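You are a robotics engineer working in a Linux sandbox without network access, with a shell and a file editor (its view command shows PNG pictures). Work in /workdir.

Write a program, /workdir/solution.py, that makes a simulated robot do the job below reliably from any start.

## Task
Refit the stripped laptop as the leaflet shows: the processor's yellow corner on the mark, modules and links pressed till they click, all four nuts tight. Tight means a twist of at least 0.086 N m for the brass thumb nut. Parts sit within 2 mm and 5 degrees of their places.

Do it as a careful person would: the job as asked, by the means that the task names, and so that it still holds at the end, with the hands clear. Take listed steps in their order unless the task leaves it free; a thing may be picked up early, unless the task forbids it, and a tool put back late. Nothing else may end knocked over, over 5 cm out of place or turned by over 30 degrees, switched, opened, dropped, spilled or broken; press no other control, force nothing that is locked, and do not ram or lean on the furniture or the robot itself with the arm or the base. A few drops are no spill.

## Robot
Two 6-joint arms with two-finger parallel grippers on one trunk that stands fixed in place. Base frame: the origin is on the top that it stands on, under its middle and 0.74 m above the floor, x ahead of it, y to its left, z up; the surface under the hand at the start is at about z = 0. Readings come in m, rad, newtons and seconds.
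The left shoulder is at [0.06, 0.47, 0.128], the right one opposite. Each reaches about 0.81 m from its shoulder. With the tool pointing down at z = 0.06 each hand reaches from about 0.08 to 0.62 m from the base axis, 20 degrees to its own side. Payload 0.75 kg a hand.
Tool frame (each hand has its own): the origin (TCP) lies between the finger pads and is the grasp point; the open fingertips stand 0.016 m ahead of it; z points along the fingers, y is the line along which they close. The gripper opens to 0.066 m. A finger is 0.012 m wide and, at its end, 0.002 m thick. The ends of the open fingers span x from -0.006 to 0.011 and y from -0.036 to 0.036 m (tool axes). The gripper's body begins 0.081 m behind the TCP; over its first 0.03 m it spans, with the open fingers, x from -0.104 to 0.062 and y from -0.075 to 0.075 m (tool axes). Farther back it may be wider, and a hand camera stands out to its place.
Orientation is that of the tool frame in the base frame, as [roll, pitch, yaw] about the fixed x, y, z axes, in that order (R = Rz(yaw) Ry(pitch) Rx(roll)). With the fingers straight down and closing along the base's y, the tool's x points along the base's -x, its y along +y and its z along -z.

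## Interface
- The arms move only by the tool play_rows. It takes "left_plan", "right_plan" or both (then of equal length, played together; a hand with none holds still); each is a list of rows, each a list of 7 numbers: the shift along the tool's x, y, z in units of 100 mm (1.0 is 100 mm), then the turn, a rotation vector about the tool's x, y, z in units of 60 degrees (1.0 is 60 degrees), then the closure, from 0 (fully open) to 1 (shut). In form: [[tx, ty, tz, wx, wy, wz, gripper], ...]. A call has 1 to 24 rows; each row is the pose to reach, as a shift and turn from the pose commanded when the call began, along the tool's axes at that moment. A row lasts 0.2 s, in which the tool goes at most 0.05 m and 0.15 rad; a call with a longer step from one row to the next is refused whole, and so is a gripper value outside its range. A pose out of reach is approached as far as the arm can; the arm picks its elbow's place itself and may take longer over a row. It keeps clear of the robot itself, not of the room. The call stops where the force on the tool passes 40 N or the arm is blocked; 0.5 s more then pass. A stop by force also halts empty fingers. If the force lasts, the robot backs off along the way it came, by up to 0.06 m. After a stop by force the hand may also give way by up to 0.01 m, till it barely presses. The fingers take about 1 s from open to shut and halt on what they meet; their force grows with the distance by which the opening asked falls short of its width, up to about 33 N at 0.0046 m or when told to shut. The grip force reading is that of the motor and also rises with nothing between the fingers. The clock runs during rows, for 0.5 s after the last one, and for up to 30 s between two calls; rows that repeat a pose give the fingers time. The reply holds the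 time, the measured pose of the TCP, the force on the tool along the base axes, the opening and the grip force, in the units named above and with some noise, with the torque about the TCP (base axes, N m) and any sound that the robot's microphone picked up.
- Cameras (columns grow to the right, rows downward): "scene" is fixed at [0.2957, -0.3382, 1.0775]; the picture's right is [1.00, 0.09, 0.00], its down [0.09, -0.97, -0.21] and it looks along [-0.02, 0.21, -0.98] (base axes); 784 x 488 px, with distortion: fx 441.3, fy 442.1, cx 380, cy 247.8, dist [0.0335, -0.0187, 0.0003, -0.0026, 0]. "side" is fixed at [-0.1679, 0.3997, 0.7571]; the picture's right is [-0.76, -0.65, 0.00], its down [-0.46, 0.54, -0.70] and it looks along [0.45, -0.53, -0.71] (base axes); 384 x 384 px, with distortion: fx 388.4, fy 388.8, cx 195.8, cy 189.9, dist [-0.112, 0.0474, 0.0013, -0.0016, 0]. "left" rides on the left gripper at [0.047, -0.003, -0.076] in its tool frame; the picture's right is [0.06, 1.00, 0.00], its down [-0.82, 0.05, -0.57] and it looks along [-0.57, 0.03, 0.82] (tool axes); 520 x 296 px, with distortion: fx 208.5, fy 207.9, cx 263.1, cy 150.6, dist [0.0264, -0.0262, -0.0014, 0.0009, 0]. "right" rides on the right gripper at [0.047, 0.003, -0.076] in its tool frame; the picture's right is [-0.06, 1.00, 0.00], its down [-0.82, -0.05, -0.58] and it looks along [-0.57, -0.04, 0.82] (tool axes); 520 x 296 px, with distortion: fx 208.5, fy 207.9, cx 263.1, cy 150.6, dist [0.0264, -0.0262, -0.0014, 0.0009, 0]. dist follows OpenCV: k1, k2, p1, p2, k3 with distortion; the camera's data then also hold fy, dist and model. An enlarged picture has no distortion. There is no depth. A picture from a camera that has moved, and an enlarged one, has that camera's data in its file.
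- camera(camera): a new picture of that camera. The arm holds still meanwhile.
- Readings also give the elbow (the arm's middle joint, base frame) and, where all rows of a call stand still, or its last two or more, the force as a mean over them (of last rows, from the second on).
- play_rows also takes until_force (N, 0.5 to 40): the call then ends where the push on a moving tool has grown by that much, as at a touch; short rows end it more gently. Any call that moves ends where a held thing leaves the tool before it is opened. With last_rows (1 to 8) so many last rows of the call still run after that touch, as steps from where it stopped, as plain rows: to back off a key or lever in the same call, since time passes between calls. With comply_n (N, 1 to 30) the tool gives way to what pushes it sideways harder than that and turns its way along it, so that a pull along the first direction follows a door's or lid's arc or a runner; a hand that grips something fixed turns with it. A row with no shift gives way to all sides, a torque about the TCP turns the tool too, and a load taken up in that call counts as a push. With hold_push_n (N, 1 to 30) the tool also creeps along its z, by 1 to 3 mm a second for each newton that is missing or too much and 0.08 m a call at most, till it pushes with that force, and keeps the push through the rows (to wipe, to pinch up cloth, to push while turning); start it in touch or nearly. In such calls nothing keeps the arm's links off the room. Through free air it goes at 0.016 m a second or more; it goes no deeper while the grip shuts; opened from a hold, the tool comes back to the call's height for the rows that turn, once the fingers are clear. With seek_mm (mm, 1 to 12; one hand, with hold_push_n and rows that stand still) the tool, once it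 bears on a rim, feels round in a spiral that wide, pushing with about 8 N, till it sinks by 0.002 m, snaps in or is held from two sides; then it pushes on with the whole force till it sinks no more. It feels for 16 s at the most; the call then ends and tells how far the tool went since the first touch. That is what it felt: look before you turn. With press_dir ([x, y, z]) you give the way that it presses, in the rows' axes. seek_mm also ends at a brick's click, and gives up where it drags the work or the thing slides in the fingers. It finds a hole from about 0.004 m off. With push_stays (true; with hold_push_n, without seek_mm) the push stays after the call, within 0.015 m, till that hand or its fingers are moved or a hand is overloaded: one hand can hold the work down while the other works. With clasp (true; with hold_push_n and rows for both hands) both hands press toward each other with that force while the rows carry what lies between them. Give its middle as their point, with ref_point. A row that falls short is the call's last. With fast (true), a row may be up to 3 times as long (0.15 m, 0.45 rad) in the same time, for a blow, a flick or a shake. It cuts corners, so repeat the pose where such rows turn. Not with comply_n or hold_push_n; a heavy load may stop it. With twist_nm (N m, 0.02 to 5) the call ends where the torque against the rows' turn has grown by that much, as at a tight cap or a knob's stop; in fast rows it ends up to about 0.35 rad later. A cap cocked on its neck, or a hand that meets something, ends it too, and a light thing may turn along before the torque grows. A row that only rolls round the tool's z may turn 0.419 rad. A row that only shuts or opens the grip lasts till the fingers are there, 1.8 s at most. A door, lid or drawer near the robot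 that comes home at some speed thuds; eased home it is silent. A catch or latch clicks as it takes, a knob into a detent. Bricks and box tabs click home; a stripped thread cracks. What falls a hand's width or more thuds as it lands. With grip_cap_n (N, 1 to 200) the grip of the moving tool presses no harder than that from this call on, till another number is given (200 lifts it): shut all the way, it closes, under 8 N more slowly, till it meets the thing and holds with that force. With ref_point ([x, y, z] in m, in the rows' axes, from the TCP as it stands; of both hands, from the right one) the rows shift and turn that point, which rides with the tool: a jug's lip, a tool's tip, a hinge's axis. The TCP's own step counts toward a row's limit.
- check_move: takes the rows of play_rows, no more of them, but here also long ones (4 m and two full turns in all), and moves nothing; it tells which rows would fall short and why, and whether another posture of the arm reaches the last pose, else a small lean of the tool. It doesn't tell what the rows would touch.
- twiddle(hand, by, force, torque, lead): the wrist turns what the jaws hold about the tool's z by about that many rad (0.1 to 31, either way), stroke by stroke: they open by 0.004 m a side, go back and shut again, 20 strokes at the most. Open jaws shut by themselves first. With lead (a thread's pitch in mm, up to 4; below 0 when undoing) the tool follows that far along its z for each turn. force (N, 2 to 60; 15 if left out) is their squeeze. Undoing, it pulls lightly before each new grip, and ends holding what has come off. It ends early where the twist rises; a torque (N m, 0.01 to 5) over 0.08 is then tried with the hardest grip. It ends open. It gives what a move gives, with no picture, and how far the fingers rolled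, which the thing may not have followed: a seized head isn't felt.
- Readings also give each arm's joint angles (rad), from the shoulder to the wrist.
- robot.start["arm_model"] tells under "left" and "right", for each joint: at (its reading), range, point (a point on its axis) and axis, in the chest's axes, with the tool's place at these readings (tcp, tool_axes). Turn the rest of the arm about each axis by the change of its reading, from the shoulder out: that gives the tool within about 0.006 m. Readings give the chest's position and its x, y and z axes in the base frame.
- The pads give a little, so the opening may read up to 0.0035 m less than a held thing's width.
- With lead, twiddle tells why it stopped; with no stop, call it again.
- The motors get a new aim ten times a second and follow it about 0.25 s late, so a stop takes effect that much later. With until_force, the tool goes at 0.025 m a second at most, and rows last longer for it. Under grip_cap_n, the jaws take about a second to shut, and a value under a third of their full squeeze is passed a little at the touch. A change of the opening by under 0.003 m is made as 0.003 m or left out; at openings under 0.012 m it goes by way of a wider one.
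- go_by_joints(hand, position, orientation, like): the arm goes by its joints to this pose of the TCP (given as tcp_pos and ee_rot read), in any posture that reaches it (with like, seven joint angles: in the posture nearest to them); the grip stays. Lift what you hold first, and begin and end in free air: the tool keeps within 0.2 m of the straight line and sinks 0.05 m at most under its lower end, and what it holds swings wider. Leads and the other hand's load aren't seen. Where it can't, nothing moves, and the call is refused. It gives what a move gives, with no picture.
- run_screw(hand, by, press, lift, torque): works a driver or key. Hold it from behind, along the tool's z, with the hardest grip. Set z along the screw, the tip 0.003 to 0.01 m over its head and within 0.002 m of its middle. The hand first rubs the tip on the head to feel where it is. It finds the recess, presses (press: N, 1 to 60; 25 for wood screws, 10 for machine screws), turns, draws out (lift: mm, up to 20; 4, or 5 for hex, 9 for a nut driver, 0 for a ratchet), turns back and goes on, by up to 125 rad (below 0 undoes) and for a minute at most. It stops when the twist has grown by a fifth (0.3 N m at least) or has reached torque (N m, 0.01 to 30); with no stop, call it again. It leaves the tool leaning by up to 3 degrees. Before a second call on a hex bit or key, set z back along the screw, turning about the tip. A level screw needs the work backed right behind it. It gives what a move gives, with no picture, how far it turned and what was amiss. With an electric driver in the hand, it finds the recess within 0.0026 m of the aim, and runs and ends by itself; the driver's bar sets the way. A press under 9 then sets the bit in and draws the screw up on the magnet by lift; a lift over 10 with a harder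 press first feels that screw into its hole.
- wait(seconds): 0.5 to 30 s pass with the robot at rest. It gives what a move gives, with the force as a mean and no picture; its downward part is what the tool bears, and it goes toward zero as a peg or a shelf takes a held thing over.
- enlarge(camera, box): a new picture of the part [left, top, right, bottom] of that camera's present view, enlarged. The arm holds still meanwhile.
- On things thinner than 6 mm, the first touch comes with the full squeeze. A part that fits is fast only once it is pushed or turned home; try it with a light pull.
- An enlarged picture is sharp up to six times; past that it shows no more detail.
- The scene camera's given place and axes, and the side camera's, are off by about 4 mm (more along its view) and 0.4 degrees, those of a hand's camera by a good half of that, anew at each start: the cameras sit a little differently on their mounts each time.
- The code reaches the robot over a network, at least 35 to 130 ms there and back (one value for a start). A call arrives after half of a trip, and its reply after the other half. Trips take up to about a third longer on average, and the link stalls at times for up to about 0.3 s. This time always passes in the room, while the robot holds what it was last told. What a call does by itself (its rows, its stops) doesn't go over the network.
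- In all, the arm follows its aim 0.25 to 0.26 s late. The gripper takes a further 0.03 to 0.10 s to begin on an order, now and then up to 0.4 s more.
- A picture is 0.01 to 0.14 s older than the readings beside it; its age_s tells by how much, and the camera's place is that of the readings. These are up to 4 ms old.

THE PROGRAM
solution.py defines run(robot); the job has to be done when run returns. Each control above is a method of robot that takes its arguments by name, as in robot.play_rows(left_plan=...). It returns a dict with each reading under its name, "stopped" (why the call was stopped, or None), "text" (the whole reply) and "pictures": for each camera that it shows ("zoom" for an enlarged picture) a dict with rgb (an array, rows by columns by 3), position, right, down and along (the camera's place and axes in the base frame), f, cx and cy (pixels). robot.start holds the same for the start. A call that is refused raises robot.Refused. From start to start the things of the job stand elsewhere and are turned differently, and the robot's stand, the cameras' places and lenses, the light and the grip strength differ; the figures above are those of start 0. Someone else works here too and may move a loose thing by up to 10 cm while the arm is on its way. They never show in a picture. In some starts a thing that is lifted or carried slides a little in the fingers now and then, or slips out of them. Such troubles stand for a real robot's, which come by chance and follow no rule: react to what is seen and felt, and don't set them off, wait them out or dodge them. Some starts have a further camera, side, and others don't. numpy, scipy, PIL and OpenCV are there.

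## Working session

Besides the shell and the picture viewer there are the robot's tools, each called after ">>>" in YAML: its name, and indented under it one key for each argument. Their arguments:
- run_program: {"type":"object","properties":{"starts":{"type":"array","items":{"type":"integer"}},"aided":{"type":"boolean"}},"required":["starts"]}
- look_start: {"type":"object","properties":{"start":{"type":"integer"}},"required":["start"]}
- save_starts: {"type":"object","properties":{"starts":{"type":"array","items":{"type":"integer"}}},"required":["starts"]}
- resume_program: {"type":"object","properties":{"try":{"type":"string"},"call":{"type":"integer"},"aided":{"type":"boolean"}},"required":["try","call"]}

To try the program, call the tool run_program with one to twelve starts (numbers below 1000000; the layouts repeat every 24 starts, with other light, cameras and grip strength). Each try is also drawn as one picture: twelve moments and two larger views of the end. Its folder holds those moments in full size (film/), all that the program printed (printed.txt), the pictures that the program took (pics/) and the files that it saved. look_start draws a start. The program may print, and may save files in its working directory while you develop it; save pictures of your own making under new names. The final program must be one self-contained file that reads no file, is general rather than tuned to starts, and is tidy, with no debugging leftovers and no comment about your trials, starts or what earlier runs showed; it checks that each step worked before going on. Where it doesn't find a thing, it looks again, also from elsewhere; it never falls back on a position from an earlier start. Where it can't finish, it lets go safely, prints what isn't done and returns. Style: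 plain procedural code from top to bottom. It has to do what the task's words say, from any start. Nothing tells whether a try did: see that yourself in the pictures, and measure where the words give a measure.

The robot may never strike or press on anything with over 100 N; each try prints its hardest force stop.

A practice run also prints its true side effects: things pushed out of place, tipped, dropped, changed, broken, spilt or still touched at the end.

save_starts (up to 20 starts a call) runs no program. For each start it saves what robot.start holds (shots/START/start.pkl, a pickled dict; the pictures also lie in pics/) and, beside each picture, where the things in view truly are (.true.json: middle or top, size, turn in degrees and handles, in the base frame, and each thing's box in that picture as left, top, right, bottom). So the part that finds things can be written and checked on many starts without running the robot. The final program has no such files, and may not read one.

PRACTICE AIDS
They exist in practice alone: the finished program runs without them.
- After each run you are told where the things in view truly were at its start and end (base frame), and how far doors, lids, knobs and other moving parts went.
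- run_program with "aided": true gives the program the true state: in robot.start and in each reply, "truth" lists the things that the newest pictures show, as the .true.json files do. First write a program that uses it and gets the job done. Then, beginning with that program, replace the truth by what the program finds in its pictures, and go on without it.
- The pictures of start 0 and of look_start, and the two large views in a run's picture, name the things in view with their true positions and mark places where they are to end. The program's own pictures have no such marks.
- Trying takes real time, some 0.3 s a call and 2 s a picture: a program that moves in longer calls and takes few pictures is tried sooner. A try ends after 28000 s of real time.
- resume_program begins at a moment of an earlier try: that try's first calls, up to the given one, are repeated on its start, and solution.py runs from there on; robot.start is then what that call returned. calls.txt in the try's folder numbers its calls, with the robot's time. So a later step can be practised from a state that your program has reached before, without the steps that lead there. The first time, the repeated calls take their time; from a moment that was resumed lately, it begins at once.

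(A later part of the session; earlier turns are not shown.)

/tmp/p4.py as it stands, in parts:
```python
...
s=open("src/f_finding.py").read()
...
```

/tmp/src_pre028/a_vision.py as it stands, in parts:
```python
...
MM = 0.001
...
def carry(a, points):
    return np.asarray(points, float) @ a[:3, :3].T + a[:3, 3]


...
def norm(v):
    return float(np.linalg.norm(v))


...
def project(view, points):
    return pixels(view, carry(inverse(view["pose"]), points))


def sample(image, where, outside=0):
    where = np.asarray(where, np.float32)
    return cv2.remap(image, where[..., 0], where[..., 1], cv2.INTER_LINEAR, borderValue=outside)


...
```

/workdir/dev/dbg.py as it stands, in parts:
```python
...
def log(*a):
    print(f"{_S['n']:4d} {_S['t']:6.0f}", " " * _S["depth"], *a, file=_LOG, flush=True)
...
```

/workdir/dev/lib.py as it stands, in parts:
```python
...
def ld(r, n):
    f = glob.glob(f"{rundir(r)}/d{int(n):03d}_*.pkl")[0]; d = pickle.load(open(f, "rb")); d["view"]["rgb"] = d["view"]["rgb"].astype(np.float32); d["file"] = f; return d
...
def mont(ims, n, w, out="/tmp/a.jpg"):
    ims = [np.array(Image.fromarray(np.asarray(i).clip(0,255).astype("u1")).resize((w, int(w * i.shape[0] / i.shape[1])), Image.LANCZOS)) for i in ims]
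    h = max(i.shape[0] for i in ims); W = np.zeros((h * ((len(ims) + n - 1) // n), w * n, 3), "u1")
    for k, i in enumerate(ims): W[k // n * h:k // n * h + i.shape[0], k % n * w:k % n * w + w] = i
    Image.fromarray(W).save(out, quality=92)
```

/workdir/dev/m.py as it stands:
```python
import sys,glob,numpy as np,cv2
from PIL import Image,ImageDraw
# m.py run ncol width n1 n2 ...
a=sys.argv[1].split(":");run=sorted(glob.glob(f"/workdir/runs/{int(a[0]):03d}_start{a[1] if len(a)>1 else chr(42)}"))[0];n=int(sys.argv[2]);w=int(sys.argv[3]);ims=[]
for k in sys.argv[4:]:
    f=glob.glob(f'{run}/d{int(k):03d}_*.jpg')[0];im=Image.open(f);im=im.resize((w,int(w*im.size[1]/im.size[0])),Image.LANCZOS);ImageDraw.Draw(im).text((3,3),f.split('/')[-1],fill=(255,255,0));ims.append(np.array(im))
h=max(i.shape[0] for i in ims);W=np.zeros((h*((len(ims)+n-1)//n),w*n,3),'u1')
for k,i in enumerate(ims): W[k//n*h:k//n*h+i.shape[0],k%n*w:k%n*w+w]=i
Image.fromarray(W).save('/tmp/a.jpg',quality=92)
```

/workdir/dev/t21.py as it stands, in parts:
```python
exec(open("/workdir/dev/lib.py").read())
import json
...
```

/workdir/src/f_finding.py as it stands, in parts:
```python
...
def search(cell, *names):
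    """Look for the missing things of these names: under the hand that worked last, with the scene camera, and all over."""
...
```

```bash
cd /workdir && cat > dev/t67.py <<'EOF'
import sys,glob,re,collections,numpy as np
S=collections.defaultdict(list)
for r in sys.argv[1:]:
  for d in sorted(glob.glob(f"/workdir/runs/{int(r):03d}_start*")):
    L=[l for l in open(d+"/log.txt").read().split("\n") if not re.search("opening|learn|park|match other|travel|REPLY",l)]; grp=[]
    for l in L:
        m=re.search(r"(match|recognise) (\w+) \[.*?\] s(-?[\d.]+) d .* d(\d+)_",l)
        if m: grp.append((float(m[3]),m[2],m[4],m[1])); continue
        if grp:
            st="spot" if "spot ->" in l else "inspect" if "inspect" in l else "take/hold"
            if st=="take/hold":
                rest=L[L.index(l):L.index(l)+4]; st="take" if any(("grip ->" in x or "take ->" in x) for x in rest) else "hold"
            b=max(grp); S[(b[1],st)].append((b[0],d.split("/")[-1].replace("_start",":").lstrip("0")+":"+b[2])); grp=[]
for k in sorted(S):
    v=sorted(S[k]); print(f"{k[0]:14s}{k[1]:8s} n{len(v):3d} med {np.median([x[0] for x in v]):.2f}  ",*[f"{a:.2f}@{b}" for a,b in v[:5] if a<0.55])
EOF
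python dev/t67.py 27
```

```text
battery       hold     n156 med 0.72   -0.04@27:46:321 0.39@27:46:303 0.50@27:33:189 0.51@27:46:283 0.51@27:46:306
battery       inspect  n 24 med 0.81   0.09@27:33:263 0.15@27:46:286 0.36@27:46:241 0.46@27:33:241 0.52@27:46:311
battery       spot     n 26 med 0.73  
battery       take     n 26 med 0.78  
bluespeaker   hold     n 24 med 0.64  
bluespeaker   inspect  n 12 med 0.68  
bluespeaker   spot     n 16 med 0.80   -0.15@27:26:034
bluespeaker   take     n 15 med 0.75   -0.17@27:26:033
drive         hold     n 23 med 0.76  
drive         inspect  n 42 med 0.84  
drive         spot     n 23 med 0.73   0.52@27:32:144
drive         take     n 23 med 0.82  
fan           hold     n 37 med 0.76  
fan           inspect  n 25 med 0.84  
fan           spot     n 27 med 0.66   -0.18@27:34:052 0.17@27:34:053 0.44@27:45:067 0.47@27:28:068 0.51@27:26:059
fan           take     n 25 med 0.66  
heatsink      hold     n 13 med 0.71  
heatsink      inspect  n 11 med 0.75  
heatsink      spot     n 12 med 0.75  
heatsink      take     n 12 med 0.72  
memorymodule  hold     n113 med 0.74   0.52@27:36:154 0.54@27:36:162
memorymodule  inspect  n 49 med 0.79  
memorymodule  spot     n 36 med 0.83   -0.19@27:32:204 -0.03@27:32:372 0.06@27:32:307
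memorymodule  take     n 36 med 0.81  
nut           hold     n 73 med 0.58   0.37@27:45:223 0.39@27:33:458 0.47@27:31:206 0.48@27:39:119 0.48@27:45:249
nut           inspect  n 35 med 0.62   0.54@27:45:113
nut           spot     n 67 med 0.71   -0.46@27:45:117 0.09@27:46:134 0.48@27:46:107
nut           take     n 65 med 0.59   -0.45@27:45:116 0.05@27:45:217 0.37@27:45:121 0.43@27:33:455 0.44@27:26:115
portboard     hold     n 26 med 0.67   0.51@27:26:069 0.53@27:28:078 0.53@27:35:071 0.53@27:35:073 0.54@27:26:071
portboard     inspect  n 11 med 0.58   0.53@27:35:076
portboard     spot     n 11 med 0.58   0.53@27:26:066 0.53@27:28:075 0.53@27:39:062
portboard     take     n 11 med 0.61  
processor     hold     n 14 med 0.62   0.45@27:45:087
processor     inspect  n 12 med 0.78   0.49@27:45:090
processor     spot     n 13 med 0.74  
processor     take     n 13 med 0.83  
radiocard     hold     n 15 med 0.74   0.53@27:45:143
radiocard     inspect  n 23 med 0.74   0.29@27:45:146
radiocard     spot     n 17 med 0.70   0.21@27:32:105 0.22@27:32:109 0.53@27:45:140
radiocard     take     n 15 med 0.75  
redlink       hold     n  9 med 0.45   0.28@27:39:253 0.40@27:39:240 0.42@27:39:246 0.44@27:39:232 0.45@27:39:243
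redlink       inspect  n 12 med 0.68   0.29@27:39:235
redlink       spot     n  7 med 0.76  
redlink       take     n  7 med 0.73  
redspeaker    hold     n 25 med 0.67   0.53@27:26:048 0.53@27:28:053 0.53@27:28:055 0.54@27:28:057 0.54@27:33:042
redspeaker    inspect  n 12 med 0.65  
redspeaker    spot     n 13 med 0.69   0.01@27:34:045 0.46@27:46:039 0.53@27:28:046
redspeaker    take     n 13 med 0.75  
topplednut    hold     n  3 med 0.34   0.29@27:33:096 0.34@27:46:090
topplednut    spot     n 28 med 0.43   0.06@27:35:232 0.06@27:35:265 0.07@27:35:243 0.07@27:35:276 0.09@27:35:287
topplednut    take     n 20 med 0.28   -0.28@27:46:133 -0.28@27:46:136 0.17@27:46:130 0.20@27:26:254 0.21@27:26:109
yellowlink    hold     n  6 med 0.49   0.42@27:39:278 0.46@27:31:239 0.46@27:45:273 0.53@27:36:221 0.53@27:37:214
yellowlink    inspect  n 11 med 0.66   0.41@27:39:268
yellowlink    spot     n  8 med 0.63   0.45@27:39:270
yellowlink    take     n  8 med 0.69   0.51@27:39:271
```

```bash
cd /workdir && F='opening|learn|park|match other|travel None'; grep -v -E "$F" runs/027_start39/log.txt | awk '/===== red link/{p=1} p' | cut -c1-175 | grep -v "push" | head -90
```

```text
1832   2442  ===== red link 0
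1834   2442   plan red link [381.7 -73.8 -1.4 h177.0 t0.1] right lean 10 cost 5.5 final True open 38 hold [-0.  -3.1 20.7] goal [-0.0 -29.0 22.6 h0.0 t0.0] 6s
1840   2458    recognise redlink [379.5 -74.4 6.1 h177.2 t0.1] s0.76 d [2.2 0.7 7.5][ 0.  -0.   0.2] d228_rredlink
1840   2458   spot -> True
1841   2458   plan red link [379.5 -74.4 6.1 h177.2 t0.1] right lean 10 cost 0.3 final True open 38 hold [-0.  -3.1 19.3] goal [-0.0 -29.0 22.6 h0.0 t0.0] 0s
1843   2461    match redlink [379.2 -74.6 6.8 h177.1 t0.4] s0.73 d [0.3 0.3 0.7][ 0.4  0.1 -0.1] d229_redlink
1851   2469     steer True 7 off [ 0.9  0.1 -0.5] rot [-0.  -0.2 -0. ] F [ 1.  -0.1  2.8]
1852   2470     lower 1 off [-0.1  0.2  0. ] rot [ 0.1 -0.1 -0.1] F [0.4 0.3 1.6]
1853   2471    grip -> True
1854   2473   take -> True
1859   2482    match redlink [2.7 -27.4 41.0 h0.3 t0.7] s0.44 d [-0.1 -0.   0.1][ 0.6 -0.2  0.1] d231_redlink
1859   2482    match redlink [3.3 -25.5 48.0 h1.6 t5.8] s0.44 d [0.5 1.8 7.1][-4.8 -3.   1.4] d232_redlink
1864   2487    steer True 5 off [-0.8 -0.8 -0.5] rot [-0.3 -0.4 -0. ] F [ 0.7 -2.1  0.6]
1868   2490    lower 4 off [ 1.9  2.4 -0.1] rot [0.4 0.3 0.1] F [-0.2 -2.3  8.1]
1868   2490   put -> True
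1874   2496    match redlink [0.2 -27.9 23.1 h0.5 t0.4] s0.28 d [0.2 1.1 0.5][-0.1 -0.4  0.5] d234_redlink
1874   2496    match redlink [0.2 -27.8 23.1 h0.5 t0.1] s0.29 d [ 2.6 -0.8  0.6][-0.3 -0.5  0.5] d235_redlink
1874   2496   inspect -> [inf inf inf inf]
1874   2496   settle False true in its socket
1875   2496   plan red link [0.2 -27.8 23.1 h0.5 t0.1] right lean 10 cost 0.0 final True open 38 hold [-0.  -3.1 18.7] goal [-0.0 -29.0 22.6 h0.0 t0.0] 0s
1878   2500    recognise redlink [0.1 -24.3 23.5 h0.3 t0.0] s0.65 d [-0.1  3.6  0.4][ 0.   0.1 -0.1] d236_rredlink
1878   2500   spot -> True
1879   2500   plan red link [0.1 -24.3 23.5 h0.3 t0.0] right lean 0 cost 0.0 final True open 38 hold [-0.  -2.4 18.5] goal [-0.0 -29.0 22.6 h0.0 t0.0] 0s
1881   2503    match redlink [-0.1 -24.3 22.6 h0.3 t1.3] s0.58 d [-0.2 -0.1 -0.9][ 1.4  0.1 -0. ] d237_redlink
1895   2516     steer True 13 off [-0.4  0.4  1. ] rot [-0.1 -0.1  0.2] F [-0.2 -0.8  1.9]
1897   2518     lower 2 off [1.5 1.2 0.3] rot [ 0.4  0.2 -0.2] F [-0.4  0.7  2.1]
1898   2520    grip -> True
1899   2522   take -> True
1902   2523    match redlink [1.6 -29.5 42.3 h-0.0 t0.9] s0.26 d [-0.  -1.3  0.1][-0.8  0.  -0. ] d239_redlink
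1902   2523    match redlink [1.2 -29.2 41.9 h-1.7 t5.1] s0.40 d [-0.4 -1.  -0.2][ 3.9  3.5 -1.7] d240_redlink
1909   2530    steer True 7 off [ 1.  -0.1  0.7] rot [-0.1 -0.  -0.1] F [0.7 0.7 1.5]
1911   2532    lower 2 off [-0.2 -0.5  3.8] rot [-0.1 -0.   0.2] F [0.7 0.2 8.1]
1914   2533    match redlink [1.7 -27.5 43.7 h0.1 t0.8] s0.45 d [ 0.1  0.1 -0.1][ 0.5 -0.7 -0.1] d242_redlink
1914   2533    match redlink [1.9 -27.9 43.2 h1.3 t2.2] s0.45 d [ 0.2 -0.3 -0.5][ 0.  -2.3  1.1] d243_redlink
1921   2540    steer True 7 off [-0.4 -0.9 -0.7] rot [-0.3 -0.1  0.2] F [-1.3 -1.4  0.9]
1922   2541    lower 1 off [-0.2 -0.7  3.8] rot [-0.2 -0.1  0.2] F [ 0.9 -1.1  5.3]
1925   2542    match redlink [1.7 -27.8 43.7 h0.3 t0.3] s0.38 d [ 0. -0. -0.][ 0.1 -0.3  0.3] d245_redlink
1925   2542    match redlink [1.9 -28.1 43.2 h2.1 t2.8] s0.42 d [ 0.2 -0.4 -0.5][-0.6 -2.6  2.1] d246_redlink
1936   2554    steer True 11 off [-0.8 -0.4  0.7] rot [-0.4 -0.1  0.2] F [-2.7 -3.3  1.3]
1940   2557    lower 4 off [3.1 2.8 1.8] rot [0.5 0.3 0. ] F [-0.5 -2.7  9.6]
1940   2557   put -> True
1946   2564    match redlink [0.1 -26.3 22.8 h0.7 t2.0] s0.21 d [0.1 2.7 0.2][ 1.  -1.7  0.7] d248_redlink
1946   2564    match redlink [-0.1 -24.5 22.7 h0.7 t1.7] s0.59 d [ 1.9  1.4 -1.7][ 1.4 -0.5  0.8] d249_redlink
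1946   2564   inspect -> [4.5 0.1 0.7 1.7]
1946   2564   settle False true in its socket
1947   2564   plan red link [-0.1 -24.5 22.7 h0.7 t1.7] right lean 0 cost 0.0 final True open 38 hold [-0.  -2.4 18.5] goal [-0.0 -29.0 22.6 h0.0 t0.0] 0s
1950   2568    recognise redlink [-0.3 -24.4 23.2 h0.7 t3.2] s0.55 d [-0.2  0.1  0.5][ 1.5  0.7 -0.1] d250_rredlink
1950   2568   spot -> True
1951   2568   plan red link [-0.3 -24.4 23.2 h0.7 t3.1] right lean 0 cost 0.0 final True open 38 hold [-0.  -2.4 18.5] goal [-0.0 -29.0 22.6 h0.0 t0.0] 0s
1953   2571    match redlink [-0.1 -24.4 22.7 h0.6 t2.2] s0.59 d [ 0.2  0.  -0.5][-1.  -0.1 -0.1] d251_redlink
1963   2580     steer True 9 off [-0.3  0.3  0. ] rot [ 0.1 -0.1 -0.1] F [0.5 0.7 1.8]
1964   2581     lower 1 off [-0.6 -0.2  0.1] rot [ 0.1 -0.  -0.1] F [0.3 0.3 2.3]
1965   2583    grip -> True
1966   2585   take -> True
1969   2586    match redlink [1.2 -28.5 42.2 h0.8 t1.9] s0.28 d [-0.1 -1.6  0. ][1.7 0.9 0.6] d253_redlink
1969   2586    match redlink [1.8 -26.4 45.4 h4.3 t6.6] s0.03 d [0.6 0.6 3.3][-4.6 -4.6  4.1] d254_redlink
1981   2598    steer True 12 off [ 0.  -0.3  1. ] rot [ 0.2  0.1 -0.1] F [1.6 1.3 2.2]
1984   2600    lower 3 off [-0.6  1.4  2.7] rot [ 0.3  0.  -0.2] F [-1.1 -3.1  8. ]
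1984   2600   put -> True
1990   2606    match redlink [0.0 -28.7 23.9 h-0.9 t1.6] s0.62 d [0.  0.3 1.3][ 1.6  0.1 -0.9] d256_redlink
1990   2606    match redlink [-0.4 -27.7 28.5 h-1.0 t1.7] s0.27 d [1.  1.9 3.2][-0.6  1.3 -1.2] d257_redlink
1990   2606   inspect -> [0.3 1.3 0.9 1.6]
2004   2621   steer True 11 off [-0.1  0.6  0.8] rot [ 0.  -0.1  0. ] F [0.8 2.  1.1]
2006   2623   lower 2 off [0.  0.  1.5] rot [ 0.3 -0.   0. ] F [1.4 0.1 5.4]
2008   2625     REPLY play_rows None {'heard': 'snap'}
2013   2630    match redlink [0.0 -28.7 22.6 h-0.9 t1.8] s0.62 d [ 0.   0.3 -0. ][ 1.7  0.4 -0.9] d260_redlink
2013   2630    match redlink [0.0 -28.7 22.6 h-0.9 t1.8] s0.62 d [ 0.  -0.1 -1.4][ 0.1  0.3 -0.1] d261_redlink
2013   2630   inspect -> [ 0.3 -0.   0.9  1.8]
2013   2630   settle True None
2013   2630  RESULT red link 0 True [0.0 -28.7 22.6 h-0.9 t1.8] 
2013   2630  ===== yellow link 0
2014   2630    REPLY check_move None {'right hand would fall short': 'row 5, 6, 7, 8, 9, 10 (row 5: joint 6 at its end (1 is at the shoulder); short by 0.047 m and 2.967 rad; 
2015   2630    REPLY check_move None {'right hand would fall short': 'row 5, 6, 7, 8, 9, 10 (row 5: joint 6 at its end (1 is at the shoulder); short by 0.047 m and 2.967 rad; 
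2015   2630   plan yellow link [420.4 125.2 -3.7 h-99.6 t0.1] right lean 10 cost 7.8 final True open 30 hold [-3.1  0.  20.7] goal [96.0 10.0 22.6 h0.0 t0.0] 7s
2020   2648    recognise yellowlink [417.1 123.0 6.1 h80.2 t0.1] s0.64 d [ 2.8 -2.9  9.8][  0.2  -0.1 179.8] d262_ryellowlink
2020   2648   spot -> True
2021   2648   plan yellow link [417.4 123.0 6.4 h80.1 t3.0] right lean 10 cost 0.2 final True open 30 hold [ 3.1  0.  19.7] goal [96.0 10.0 22.6 h0.0 t0.0] 0s
2023   2651    match yellowlink [417.4 122.7 6.7 h80.3 t2.6] s0.69 d [-0.3 -0.   0.4][0.1 0.6 0.2] d263_yellowlink
2034   2661     steer True 10 off [ 0.3 -0.3  1.1] rot [ 0.2  0.1 -0. ] F [ 0.6 -0.6  2.3]
2035   2662     lower 1 off [ 0.3 -0.2  0.5] rot [ 0.2  0.1 -0.1] F [0.5 0.6 2. ]
2036   2664    grip -> True
2037   2666   take -> True
2041   2670    match yellowlink [93.6 10.4 44.1 h0.2 t1.1] s0.26 d [-0.2 -0.2  0.3][ 0.3 -1.1  0.2] d265_yellowlink
2041   2670    match yellowlink [92.3 10.7 46.7 h1.5 t3.0] s0.55 d [-1.5  0.1  3. ][1.4 2.5 1.5] d266_yellowlink
2049   2679    steer True 8 off [ 0.2 -0.6 -0.2] rot [-0.   0.   0.2] F [0.4 0.9 2.4]
2051   2680    lower 2 off [ 0.8 -0.2  2.4] rot [-0.2  0.1 -0.1] F [-1.7 -1.9  7.3]
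2051   2680   put -> True
2057   2687    match yellowlink [97.4 11.6 20.6 h-1.4 t4.9] s0.41 d [ 1.4  1.6 -2. ][ 4.3 -2.2 -1.4] d268_yellowlink
2057   2687    match yellowlink [97.2 11.8 21.3 h-1.8 t5.6] s0.38 d [ 1.   1.  -3.6][ 5.1 -1.9 -1.8] d269_yellowlink
2057   2687   inspect -> [ 2.2 -2.   1.4  4.9]
```

```bash
cd /workdir && python dev/m.py 27:39 4 400 231 232 234 235 240 243 246 253 267 268 270 278
```

```text
(no output)
```

View /tmp/a.jpg

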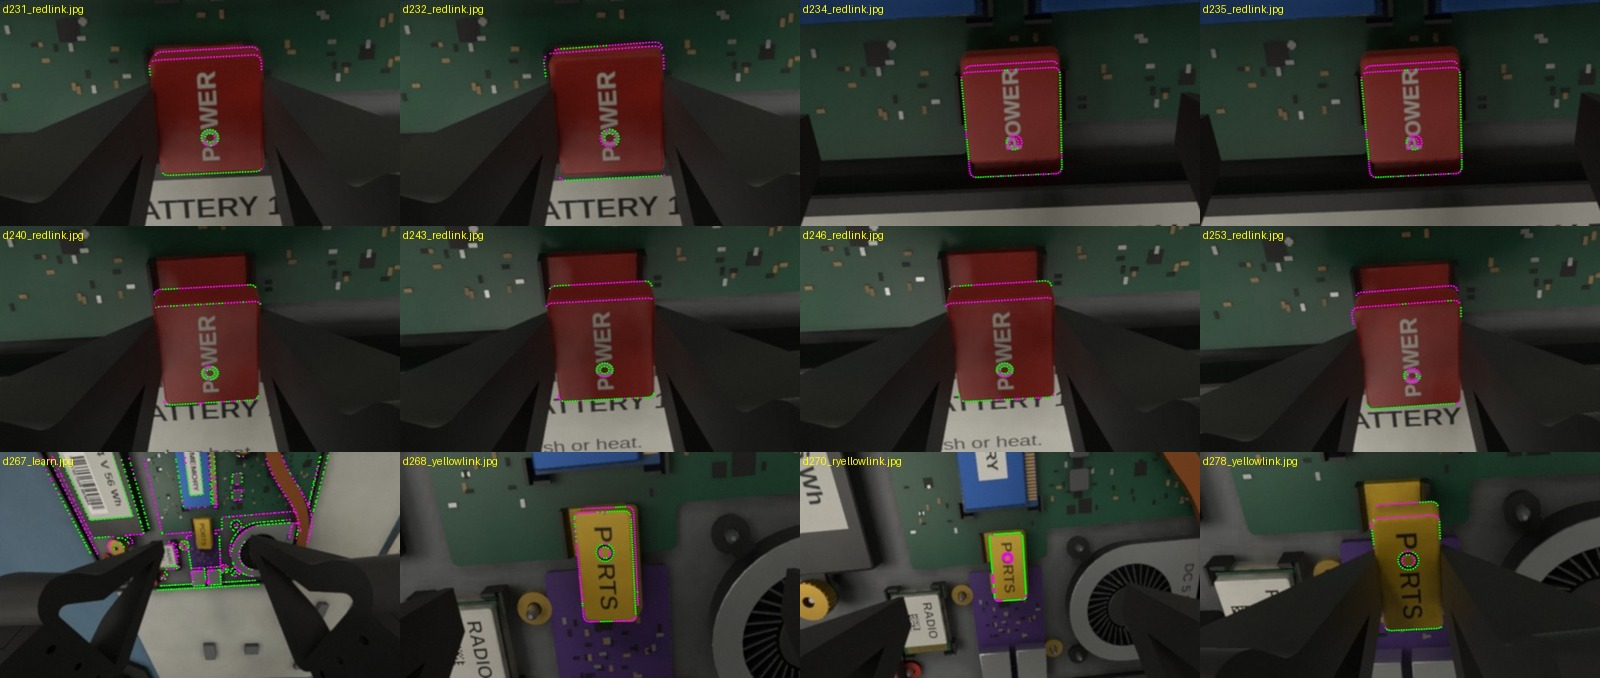

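```bash
cd /workdir && awk '($1>=1860 && $1<=1868) || ($1>=1932 && $1<=1940) || ($1>=1905 && $1<=1911)|| ($1>=1978 && $1<=1984)' runs/027_start39/fine.txt | cut -c1-220; cat > dev/t68.py <<'EOF'
import sys,glob,re,collections,numpy as np
rows=[]
for r in sys.argv[1:]:
  for d in sorted(glob.glob(f"/workdir/runs/{int(r):03d}_start*")):
    L=open(d+"/log.txt").read().split("\n"); name=""; st=None
    for i,l in enumerate(L):
        if "=====" in l: name=l.split("===== ")[1]
        m=re.search(r"(steer|lower) (?:True |False )?(\d+) off \[(.*?)\].*F \[(.*?)\]",l)
        if m:
            off=np.array(m[3].split(),float)
            if m[1]=="steer": st=off
            elif i+1<len(L) and "put -> True" in L[i+1]:
                ins=next((x.split("->")[1] for x in L[i+2:i+12] if "inspect ->" in x),"")
                rows.append((np.linalg.norm(off[:2]),d.split("/")[-1],l.split()[0],name,int(m[2]),st,off,m[4],ins))
print(len(rows),np.percentile([r[0] for r in rows],[50,75,90,95]))
for r in sorted(rows,key=lambda r:-r[0])[:25]: print(f"{r[0]:.1f}",*r[1:])
EOF
python dev/t68.py 27
```

```text
1860 steer r 1 off [-1.5 -0.5 10.5] rot [-0.1  0.2 -0.2] F [-2.4 -2.9  0.2] dcmd [ -3.8   3.7 -10.9  16.9   3.4 -13.6] dq [ 0.2  3.4 -0.5  8.7 -1.5 -1.1] lead [ -1.7  -1.3 -22.6   7.6   8.4  -6.8]
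1861 steer r 1 off [-0.6 -0.3  8.2] rot [ 0.3 -0.1  0.2] F [0.5 1.1 2.4] dcmd [ -4.    0.9  20.3   3.7 -18.8   8.1] dq [ -4.7   1.1   5.9   7.3 -13.4   0.1] lead [-1.  -1.5 -8.3  4.1  3.   1.2]
1862 steer r 1 off [-1.1 -0.6  4.6] rot [ 0.1 -0.3  0.2] F [-1.2 -1.4  1.5] dcmd [ 0.5  6.7 -0.9 -2.9 -2.7  0.1] dq [ 0.3  6.1  2.5  0.9 -3.8 -0.1] lead [ -0.8  -0.9 -11.7   0.3   4.2   1.4]
1863 steer r 1 off [-1.1 -1.5 -0.5] rot [-0.5 -0.4 -0. ] F [-2.1 -4.  -0.7] dcmd [ 0.2  4.5  1.  -2.8 -5.5  1.1] dq [-0.2 10.9 -0.7 -1.7 -0.2 -1.2] lead [ -0.4  -7.3 -10.   -0.8  -1.2   3.7]
1864 steer r 1 off [-0.8 -0.8 -0.5] rot [-0.3 -0.4 -0. ] F [ 0.7 -2.1  0.6] dcmd [ 0.3  1.2  2.8 -2.3 -8.5  2.2] dq [-0.1  0.6 -0.6  0.2 -3.2 -0.2] lead [ 0.1 -6.6 -6.6 -3.4 -6.6  6.1]
1865 lower r 1 off [1.1 1.7 4.8] rot [0.3 0.2 0.1] F [ 1.  -0.3  0.6] dcmd [  0.4   2.8   4.7  -2.7 -10.5   3. ] dq [  0.6   1.1   2.2  -7.  -17.2   6.3] lead [-0.2 -5.  -4.   0.9  0.1  2.7]
1866 lower r 1 off [1.3 2.4 2.7] rot [0.4 0.2 0.2] F [0.2 0.4 1.2] dcmd [ 0.   3.5  3.2 -0.6 -6.6  1.2] dq [ 0.1  4.7 -0.4  0.  -4.9  2.6] lead [-0.2 -6.2 -0.5  0.2 -1.5  1.4]
1867 lower r 1 off [1.4 2.7 0.7] rot [0.4 0.2 0.1] F [ 0.1 -0.2  1.5] dcmd [ 0.   3.6  3.1 -0.6 -6.6  1.2] dq [ 0.   3.6  1.2 -0.3 -5.  -1.2] lead [-0.2 -6.2  1.4 -0.1 -3.1  3.8]
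1868 lower r 1 off [ 1.9  2.4 -0.1] rot [0.4 0.3 0.1] F [-0.2 -2.3  8.1] dcmd [ 0.   3.6  3.  -0.6 -6.5  1.2] dq [-0.9  0.7  1.8 -1.2 -3.   0. ] lead [ 0.7 -3.3  2.6  0.5 -6.7  5. ]
1905 steer r 1 off [-0.4 -0.6 10. ] rot [-0.1 -0.2  0.1] F [ 0.4 -0.3  2.1] dcmd [ 1.   6.5  3.8  0.6 -7.7  0.2] dq [ 0.5  9.5  3.5  3.5 -5.  -0.3] lead [ 0.8 -4.6 -1.7  3.4 -5.1 -1.6]
1906 steer r 1 off [0.5 0.5 8.4] rot [ 0.  -0.1 -0.1] F [1.6 1.4 2. ] dcmd [ 0.5  2.4  4.1 -1.1 -8.3  0.1] dq [-0.3  3.7 -1.1 -0.3 -6.  -2.2] lead [ 1.6 -5.8  3.5  2.6 -7.4  0.7]
1907 steer r 1 off [0.5 0.5 5.5] rot [ 0.1 -0.1  0.1] F [1.3 0.5 1.2] dcmd [ 0.7  2.1  6.3 -0.9 -8.7  1. ] dq [-0.   3.5  4.   0.3 -7.6  1.5] lead [ 2.3 -7.2  5.8  1.3 -8.5  0.1]
1908 steer r 1 off [0.4 0.2 2.9] rot [ 0.  -0.1 -0.1] F [0.  0.6 2.4] dcmd [ 0.7  2.   6.2 -1.1 -8.4  0.2] dq [-0.   2.   5.7 -0.2 -7.5 -2.4] lead [ 3.  -7.2  6.4  0.4 -9.3  2.7]
1909 steer r 1 off [ 1.  -0.1  0.7] rot [-0.1 -0.  -0.1] F [0.7 0.7 1.5] dcmd [ 0.7  2.5  5.3 -1.  -8.1  1.2] dq [-0.2  3.1  2.3 -2.8 -4.7  0.2] lead [  3.9  -7.8   9.4   2.2 -12.7   3.6]
1910 lower r 1 off [-0.1 -0.5  4.2] rot [-0.1 -0.  -0.1] F [-0.1  1.5  1.4] dcmd [ 0.8  2.   5.3  0.3 -7.8  1. ] dq [ 1.5 -0.1  8.9  0.3 -8.9  1. ] lead [  3.2  -5.7   5.8   2.3 -11.6   3.6]
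1911 lower r 1 off [-0.2 -0.5  3.8] rot [-0.1 -0.   0.2] F [0.7 0.2 8.1] dcmd [ 0.   3.1  3.4  0.1 -6.5 -0.2] dq [ 0.2  0.8  0.1 -0.  -0.2  4.1] lead [  3.   -3.5   9.1   2.3 -17.8  -0.7]
1932 steer r 2 off [ 0.2 -0.7 11.1] rot [0.2 0.  0. ] F [ 0.5  0.7 -3.3] dcmd [  0.5 -42.1 -27.4   0.2  37.3   2.7] dq [ -1.1 -15.3  -9.    1.3  29.    1. ] lead [  1.4 -31.9 -21.9   3.7  11.7   4.4]
1933 steer r 1 off [ 0.3 -1.8  8.2] rot [ 0.3  0.  -0.1] F [0.4 1.2 2.8] dcmd [ -0.3  32.9  15.6  -0.3 -13.1  -1. ] dq [ -1.4  -1.1  12.    0.9 -12.3  -4.3] lead [  2.5   2.1 -18.2   2.5  11.    7.7]
1934 steer r 1 off [-0.3 -2.5  1.2] rot [-0.6 -0.5  0.5] F [-0.9 -1.6  0.9] dcmd [ 2.1  8.5 -5.3 -1.2 -0.5  3.4] dq [ 0.4 18.3 -6.5  0.2  5.8  9.9] lead [  4.2  -7.7 -17.    1.2   4.7   1.3]
1935 steer r 1 off [-0.6 -2.1  1.3] rot [-0.5 -0.4  0.4] F [-3.1 -5.4 -0.4] dcmd [ 1.3  0.1  2.5 -0.8 -8.6 -2.4] dq [ 1.3 -1.2  1.8 -0.7 -3.3 -0.5] lead [  4.2  -6.4 -16.4   1.   -0.6  -0.6]
1936 steer r 1 off [-0.8 -0.4  0.7] rot [-0.4 -0.1  0.2] F [-2.7 -3.3  1.3] dcmd [  0.7   2.1   3.4  -0.4 -10.3  -2.4] dq [ 3.6  2.8 -3.2 -3.7 -3.2  1.7] lead [ 1.4 -7.1 -9.8  4.2 -7.7 -4.7]
1937 lower r 1 off [1.1 2.8 6.1] rot [ 0.4  0.3 -0.3] F [-0.1  0.1  0.7] dcmd [ -0.9   1.7   5.7   1.2 -10.6  -3.2] dq [ -1.    0.7  -0.1   1.9 -17.3  -9.9] lead [ 1.5 -6.1 -4.   3.6 -1.1  2. ]
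1938 lower r 1 off [1.1 2.9 4.4] rot [ 0.4  0.3 -0.3] F [-0.2 -0.8  1.6] dcmd [ 0.   3.1  3.4  0.1 -6.5 -0.3] dq [ 0.1  2.3  1.9  0.1 -4.2 -0.2] lead [ 1.4 -5.3 -2.5  3.6 -3.4  1.9]
1939 lower r 1 off [2.  3.1 3.4] rot [ 0.6  0.3 -0.2] F [-0.1 -1.1  3.1] dcmd [ 0.   3.1  3.3  0.1 -6.5 -0.3] dq [-1.9  2.  -0.1  1.2 -3.6 -0.3] lead [ 3.3 -4.2  1.   2.5 -6.3  1.8]
1940 lower r 1 off [3.1 2.8 1.8] rot [0.5 0.3 0. ] F [-0.5 -2.7  9.6] dcmd [ 0.   3.2  3.3  0.1 -6.4 -0.3] dq [-1.6  4.1 -1.4 -1.  -1.1  1.4] lead [  5.   -5.1   5.7   3.6 -11.7   0.1]
1978 steer r 1 off [-0.5 -1.   6.8] rot [-0.1  0.  -0.1] F [0.2 2.5 1.6] dcmd [  1.1  31.6  20.2   1.3 -15.2  -0.2] dq [ -0.6   0.1  14.3  -0.4 -13.5  -1.1] lead [ 2.8 -6.1 -5.4  3.   1.7  3.2]
1979 steer r 1 off [-0.9 -1.2  5.3] rot [-0.1 -0.1 -0.1] F [-2.1 -1.1  2. ] dcmd [-0.3  3.7  0.1  0.8 -5.  -0. ] dq [ 0.2  0.9  3.7  1.  -4.2 -0.3] lead [ 2.4 -3.4 -9.1  2.8  1.   3.5]
1980 steer r 1 off [-0.1 -0.3  3.7] rot [-0.   0.1 -0.1] F [-0.7 -0.6  1.6] dcmd [-0.2  4.7  1.4  0.1 -7.1 -0. ] dq [-0.4  3.7 -0.8 -0.8 -5.6 -0.2] lead [ 2.5 -2.4 -6.9  3.7 -0.5  3.6]
1981 steer r 1 off [ 0.  -0.3  1. ] rot [ 0.2  0.1 -0.1] F [1.6 1.3 2.2] dcmd [-0.1  4.6  3.4  0.5 -7.8 -0. ] dq [ -0.4   1.4   7.    0.7 -11.5  -1.9] lead [  2.8   0.7 -10.5   3.5   3.2   5.5]
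1982 lower r 1 off [-0.7  0.7  4.6] rot [ 0.3  0.1 -0.2] F [1.1 2.4 1.2] dcmd [ 0.1  4.6  0.9  0.2 -4.   0.8] dq [ 1.7  3.2  3.3  1.7 -9.1 -0.1] lead [  1.2   2.1 -12.8   2.1   8.2   6.3]
1983 lower r 1 off [-0.7  1.1  3.2] rot [ 0.3  0.  -0.2] F [-1.4  0.5  3.2] dcmd [ 0.   3.2  3.3  0.1 -6.6 -0.2] dq [ 0.2  3.7 -1.7  0.4 -0.6 -0. ] lead [ 1.   1.6 -7.7  1.7  2.3  6.2]
1984 lower r 1 off [-0.6  1.4  2.7] rot [ 0.3  0.  -0.2] F [-1.1 -3.1  8. ] dcmd [ 0.   3.3  3.3  0.1 -6.5 -0.2] dq [ 0.1  1.7 -1.1  0.  -0.6  0.1] lead [ 1.   3.2 -3.4  1.8 -3.7  5.9]
229 [0.9486833  1.36014705 1.6816321  1.86740865]
4.4 027_start45 998 radio card 0 5 [0.5 0.  1. ] [ 2.3 -3.8  2.1] -0.3  1.1  5.5  [6.4 1.9 1.2 4.2]
4.2 027_start39 1940 red link 0 4 [-0.8 -0.4  0.7] [3.1 2.8 1.8] -0.5 -2.7  9.6  [4.5 0.1 0.7 1.7]
3.1 027_start39 1868 red link 0 4 [-0.8 -0.8 -0.5] [ 1.9  2.4 -0.1] -0.2 -2.3  8.1  [inf inf inf inf]
2.7 027_start35 705 nut 1 3 [-0.8  0.1  0.2] [ 0.1 -2.7  2. ] 0.3 2.7 8.1 
2.1 027_start28 240 red speaker 0 5 [ 0.3 -0.3 -0.2] [1.1 1.8 0.9] -0.1 -0.5  5.6  [0.2 0.6 0.  0.3]
2.1 027_start37 1142 memory module 1 2 [-0.8 -0.1 -0.6] [-1.2 -1.7  2.9]  2.  -1.6  9.   [0.2 1.8 0.9 0.5]
2.1 027_start36 261 fan 1 6 [0.1 0.  0.9] [ 1.5  1.4 -0.1] -0.2 -0.6  9.3  [ 0.6 -0.3  0.1  0.2]
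2.0 027_start36 819 radio card 0 4 [-0.3  0.2 -0.6] [-0.5 -1.9  1.9] -1.   1.5  7.3  [0.3 1.9 0.4 1.1]
1.9 027_start39 743 nut 1 4 [0.5 0.9 1.1] [ 1.7  0.9 -3.1] -0.3  0.6  8.8 
1.9 027_start26 1021 drive 0 3 [-0.9 -0.2 -0.7] [-1.2  1.5  1.2]  0.2 -1.8  6.3  [0.5 1.6 0.  1.2]
1.9 027_start36 1675 red link 0 3 [-0.1 -0.4 -0.6] [ 1.9 -0.2  0.3] -0.2  0.7  6.5  [0.3 0.8 0.3 1.8]
1.9 027_start28 907 radio card 0 5 [ 0.  -0.4  0.5] [ 0.2 -1.9  1.3] -0.5  4.2  7.1  [0.4 1.4 0.3 0.3]
1.8 027_start31 1408 nut 2 3 [-0.6  0.1 -0.3] [ 0.1 -1.8  2.5] -0.8  3.2  8.  
1.8 027_start36 954 drive 1 4 [0.4 0.  0.6] [1.  1.5 1.1]  0.7 -1.5  6.4  [0.4 1.1 0.4 0.7]
1.8 027_start39 1195 memory module 0 3 [ 0.2  1.2 -2. ] [ 1.8 -0.1  1.4] -1.   4.9  6.8  [0.4 1.8 0.5 0.6]
1.8 027_start33 993 drive 1 3 [ 0.7 -0.2  0.3] [0.8 1.6 2.3]  0.5 -1.7  6.   [0.2 1.5 0.1 0.1]
1.8 027_start46 1030 radio card 0 3 [ 0.1 -0.2  1.2] [ 0.5 -1.7  1.5]  0.8 -0.1  8.   [0.5 1.9 1.6 0.6]
1.8 027_start39 1051 drive 0 2 [-0.2 -0.3 -0.1] [-1.2  1.3  3.1] 1.8 1.1 5.9  [0.3 2.1 0.4 0.8]
1.7 027_start46 385 heat sink 0 8 [0.1 0.7 0.1] [0.4 1.7 0.1] -0.4 -2.2  8.7  [0.9 0.4 0.1 0.5]
1.7 027_start26 487 nut 0 3 [-0.1  1.   0.6] [-1.4  1.  -3.3] -1.  -0.1  6.5 
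1.7 027_start36 881 drive 0 4 [-0.1 -0.1  1.2] [1.  1.4 1.4]  0.9 -0.4  8.2  [0.5 1.2 0.3 0.5]
1.7 027_start45 1047 radio card 0 3 [-0.1  0.3  0.6] [1.6 0.6 2.5] -0.9 -0.9 11.   [inf inf inf inf]
1.7 027_start39 1258 memory module 1 4 [-0.4  0.8 -2.2] [ 1.7 -0.1  1.5] -1.8  4.3  6.6  [0.7 1.3 0.5 1.2]
1.7 027_start35 441 heat sink 0 7 [-0.4  0.2 -0.9] [-0.5  1.6 -0.2] -0.5 -1.1  6.6  [0.7 1.  0.1 0.3]
1.7 027_start33 355 heat sink 0 6 [-0.3 -0.6 -0.9] [1.4 0.9 0.3] -0.7 -2.2  5.6  [0.7 1.3 0.  0.3]
```

```bash
cd /workdir && cat > dev/t69.py <<'EOF'
exec(open("/workdir/dev/lib.py").read())
ims=[]
for a in sys.argv[1:]:
    r,n=a.rsplit(":",1); d=ld(r,n); v=d["view"]; S=25
    u,w=np.meshgrid((np.arange(32*S)-16*S)/S,-(np.arange(28*S)-14*S)/S)
    im=sample(v["rgb"],project(v,carry(d["T"],np.stack([u,w,0*u+8],-1)*MM))).clip(0,255).astype("u1").copy()
    for k in range(-12,13,2):
        cv2.line(im,(16*S+k*S,0),(16*S+k*S,28*S),(0,255,255) if k else (0,255,0),1); cv2.line(im,(0,14*S-k*S),(32*S,14*S-k*S),(0,255,255) if k else (0,255,0),1)
        cv2.putText(im,str(k),(16*S+k*S+2,12),0,.45,(255,255,255)); cv2.putText(im,str(k),(2,14*S-k*S-2),0,.45,(255,255,255))
    ims.append(im)
mont(ims,2,800)
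EOF
python dev/t69.py 27:39:229 27:39:263
```

```text
(no output)
```

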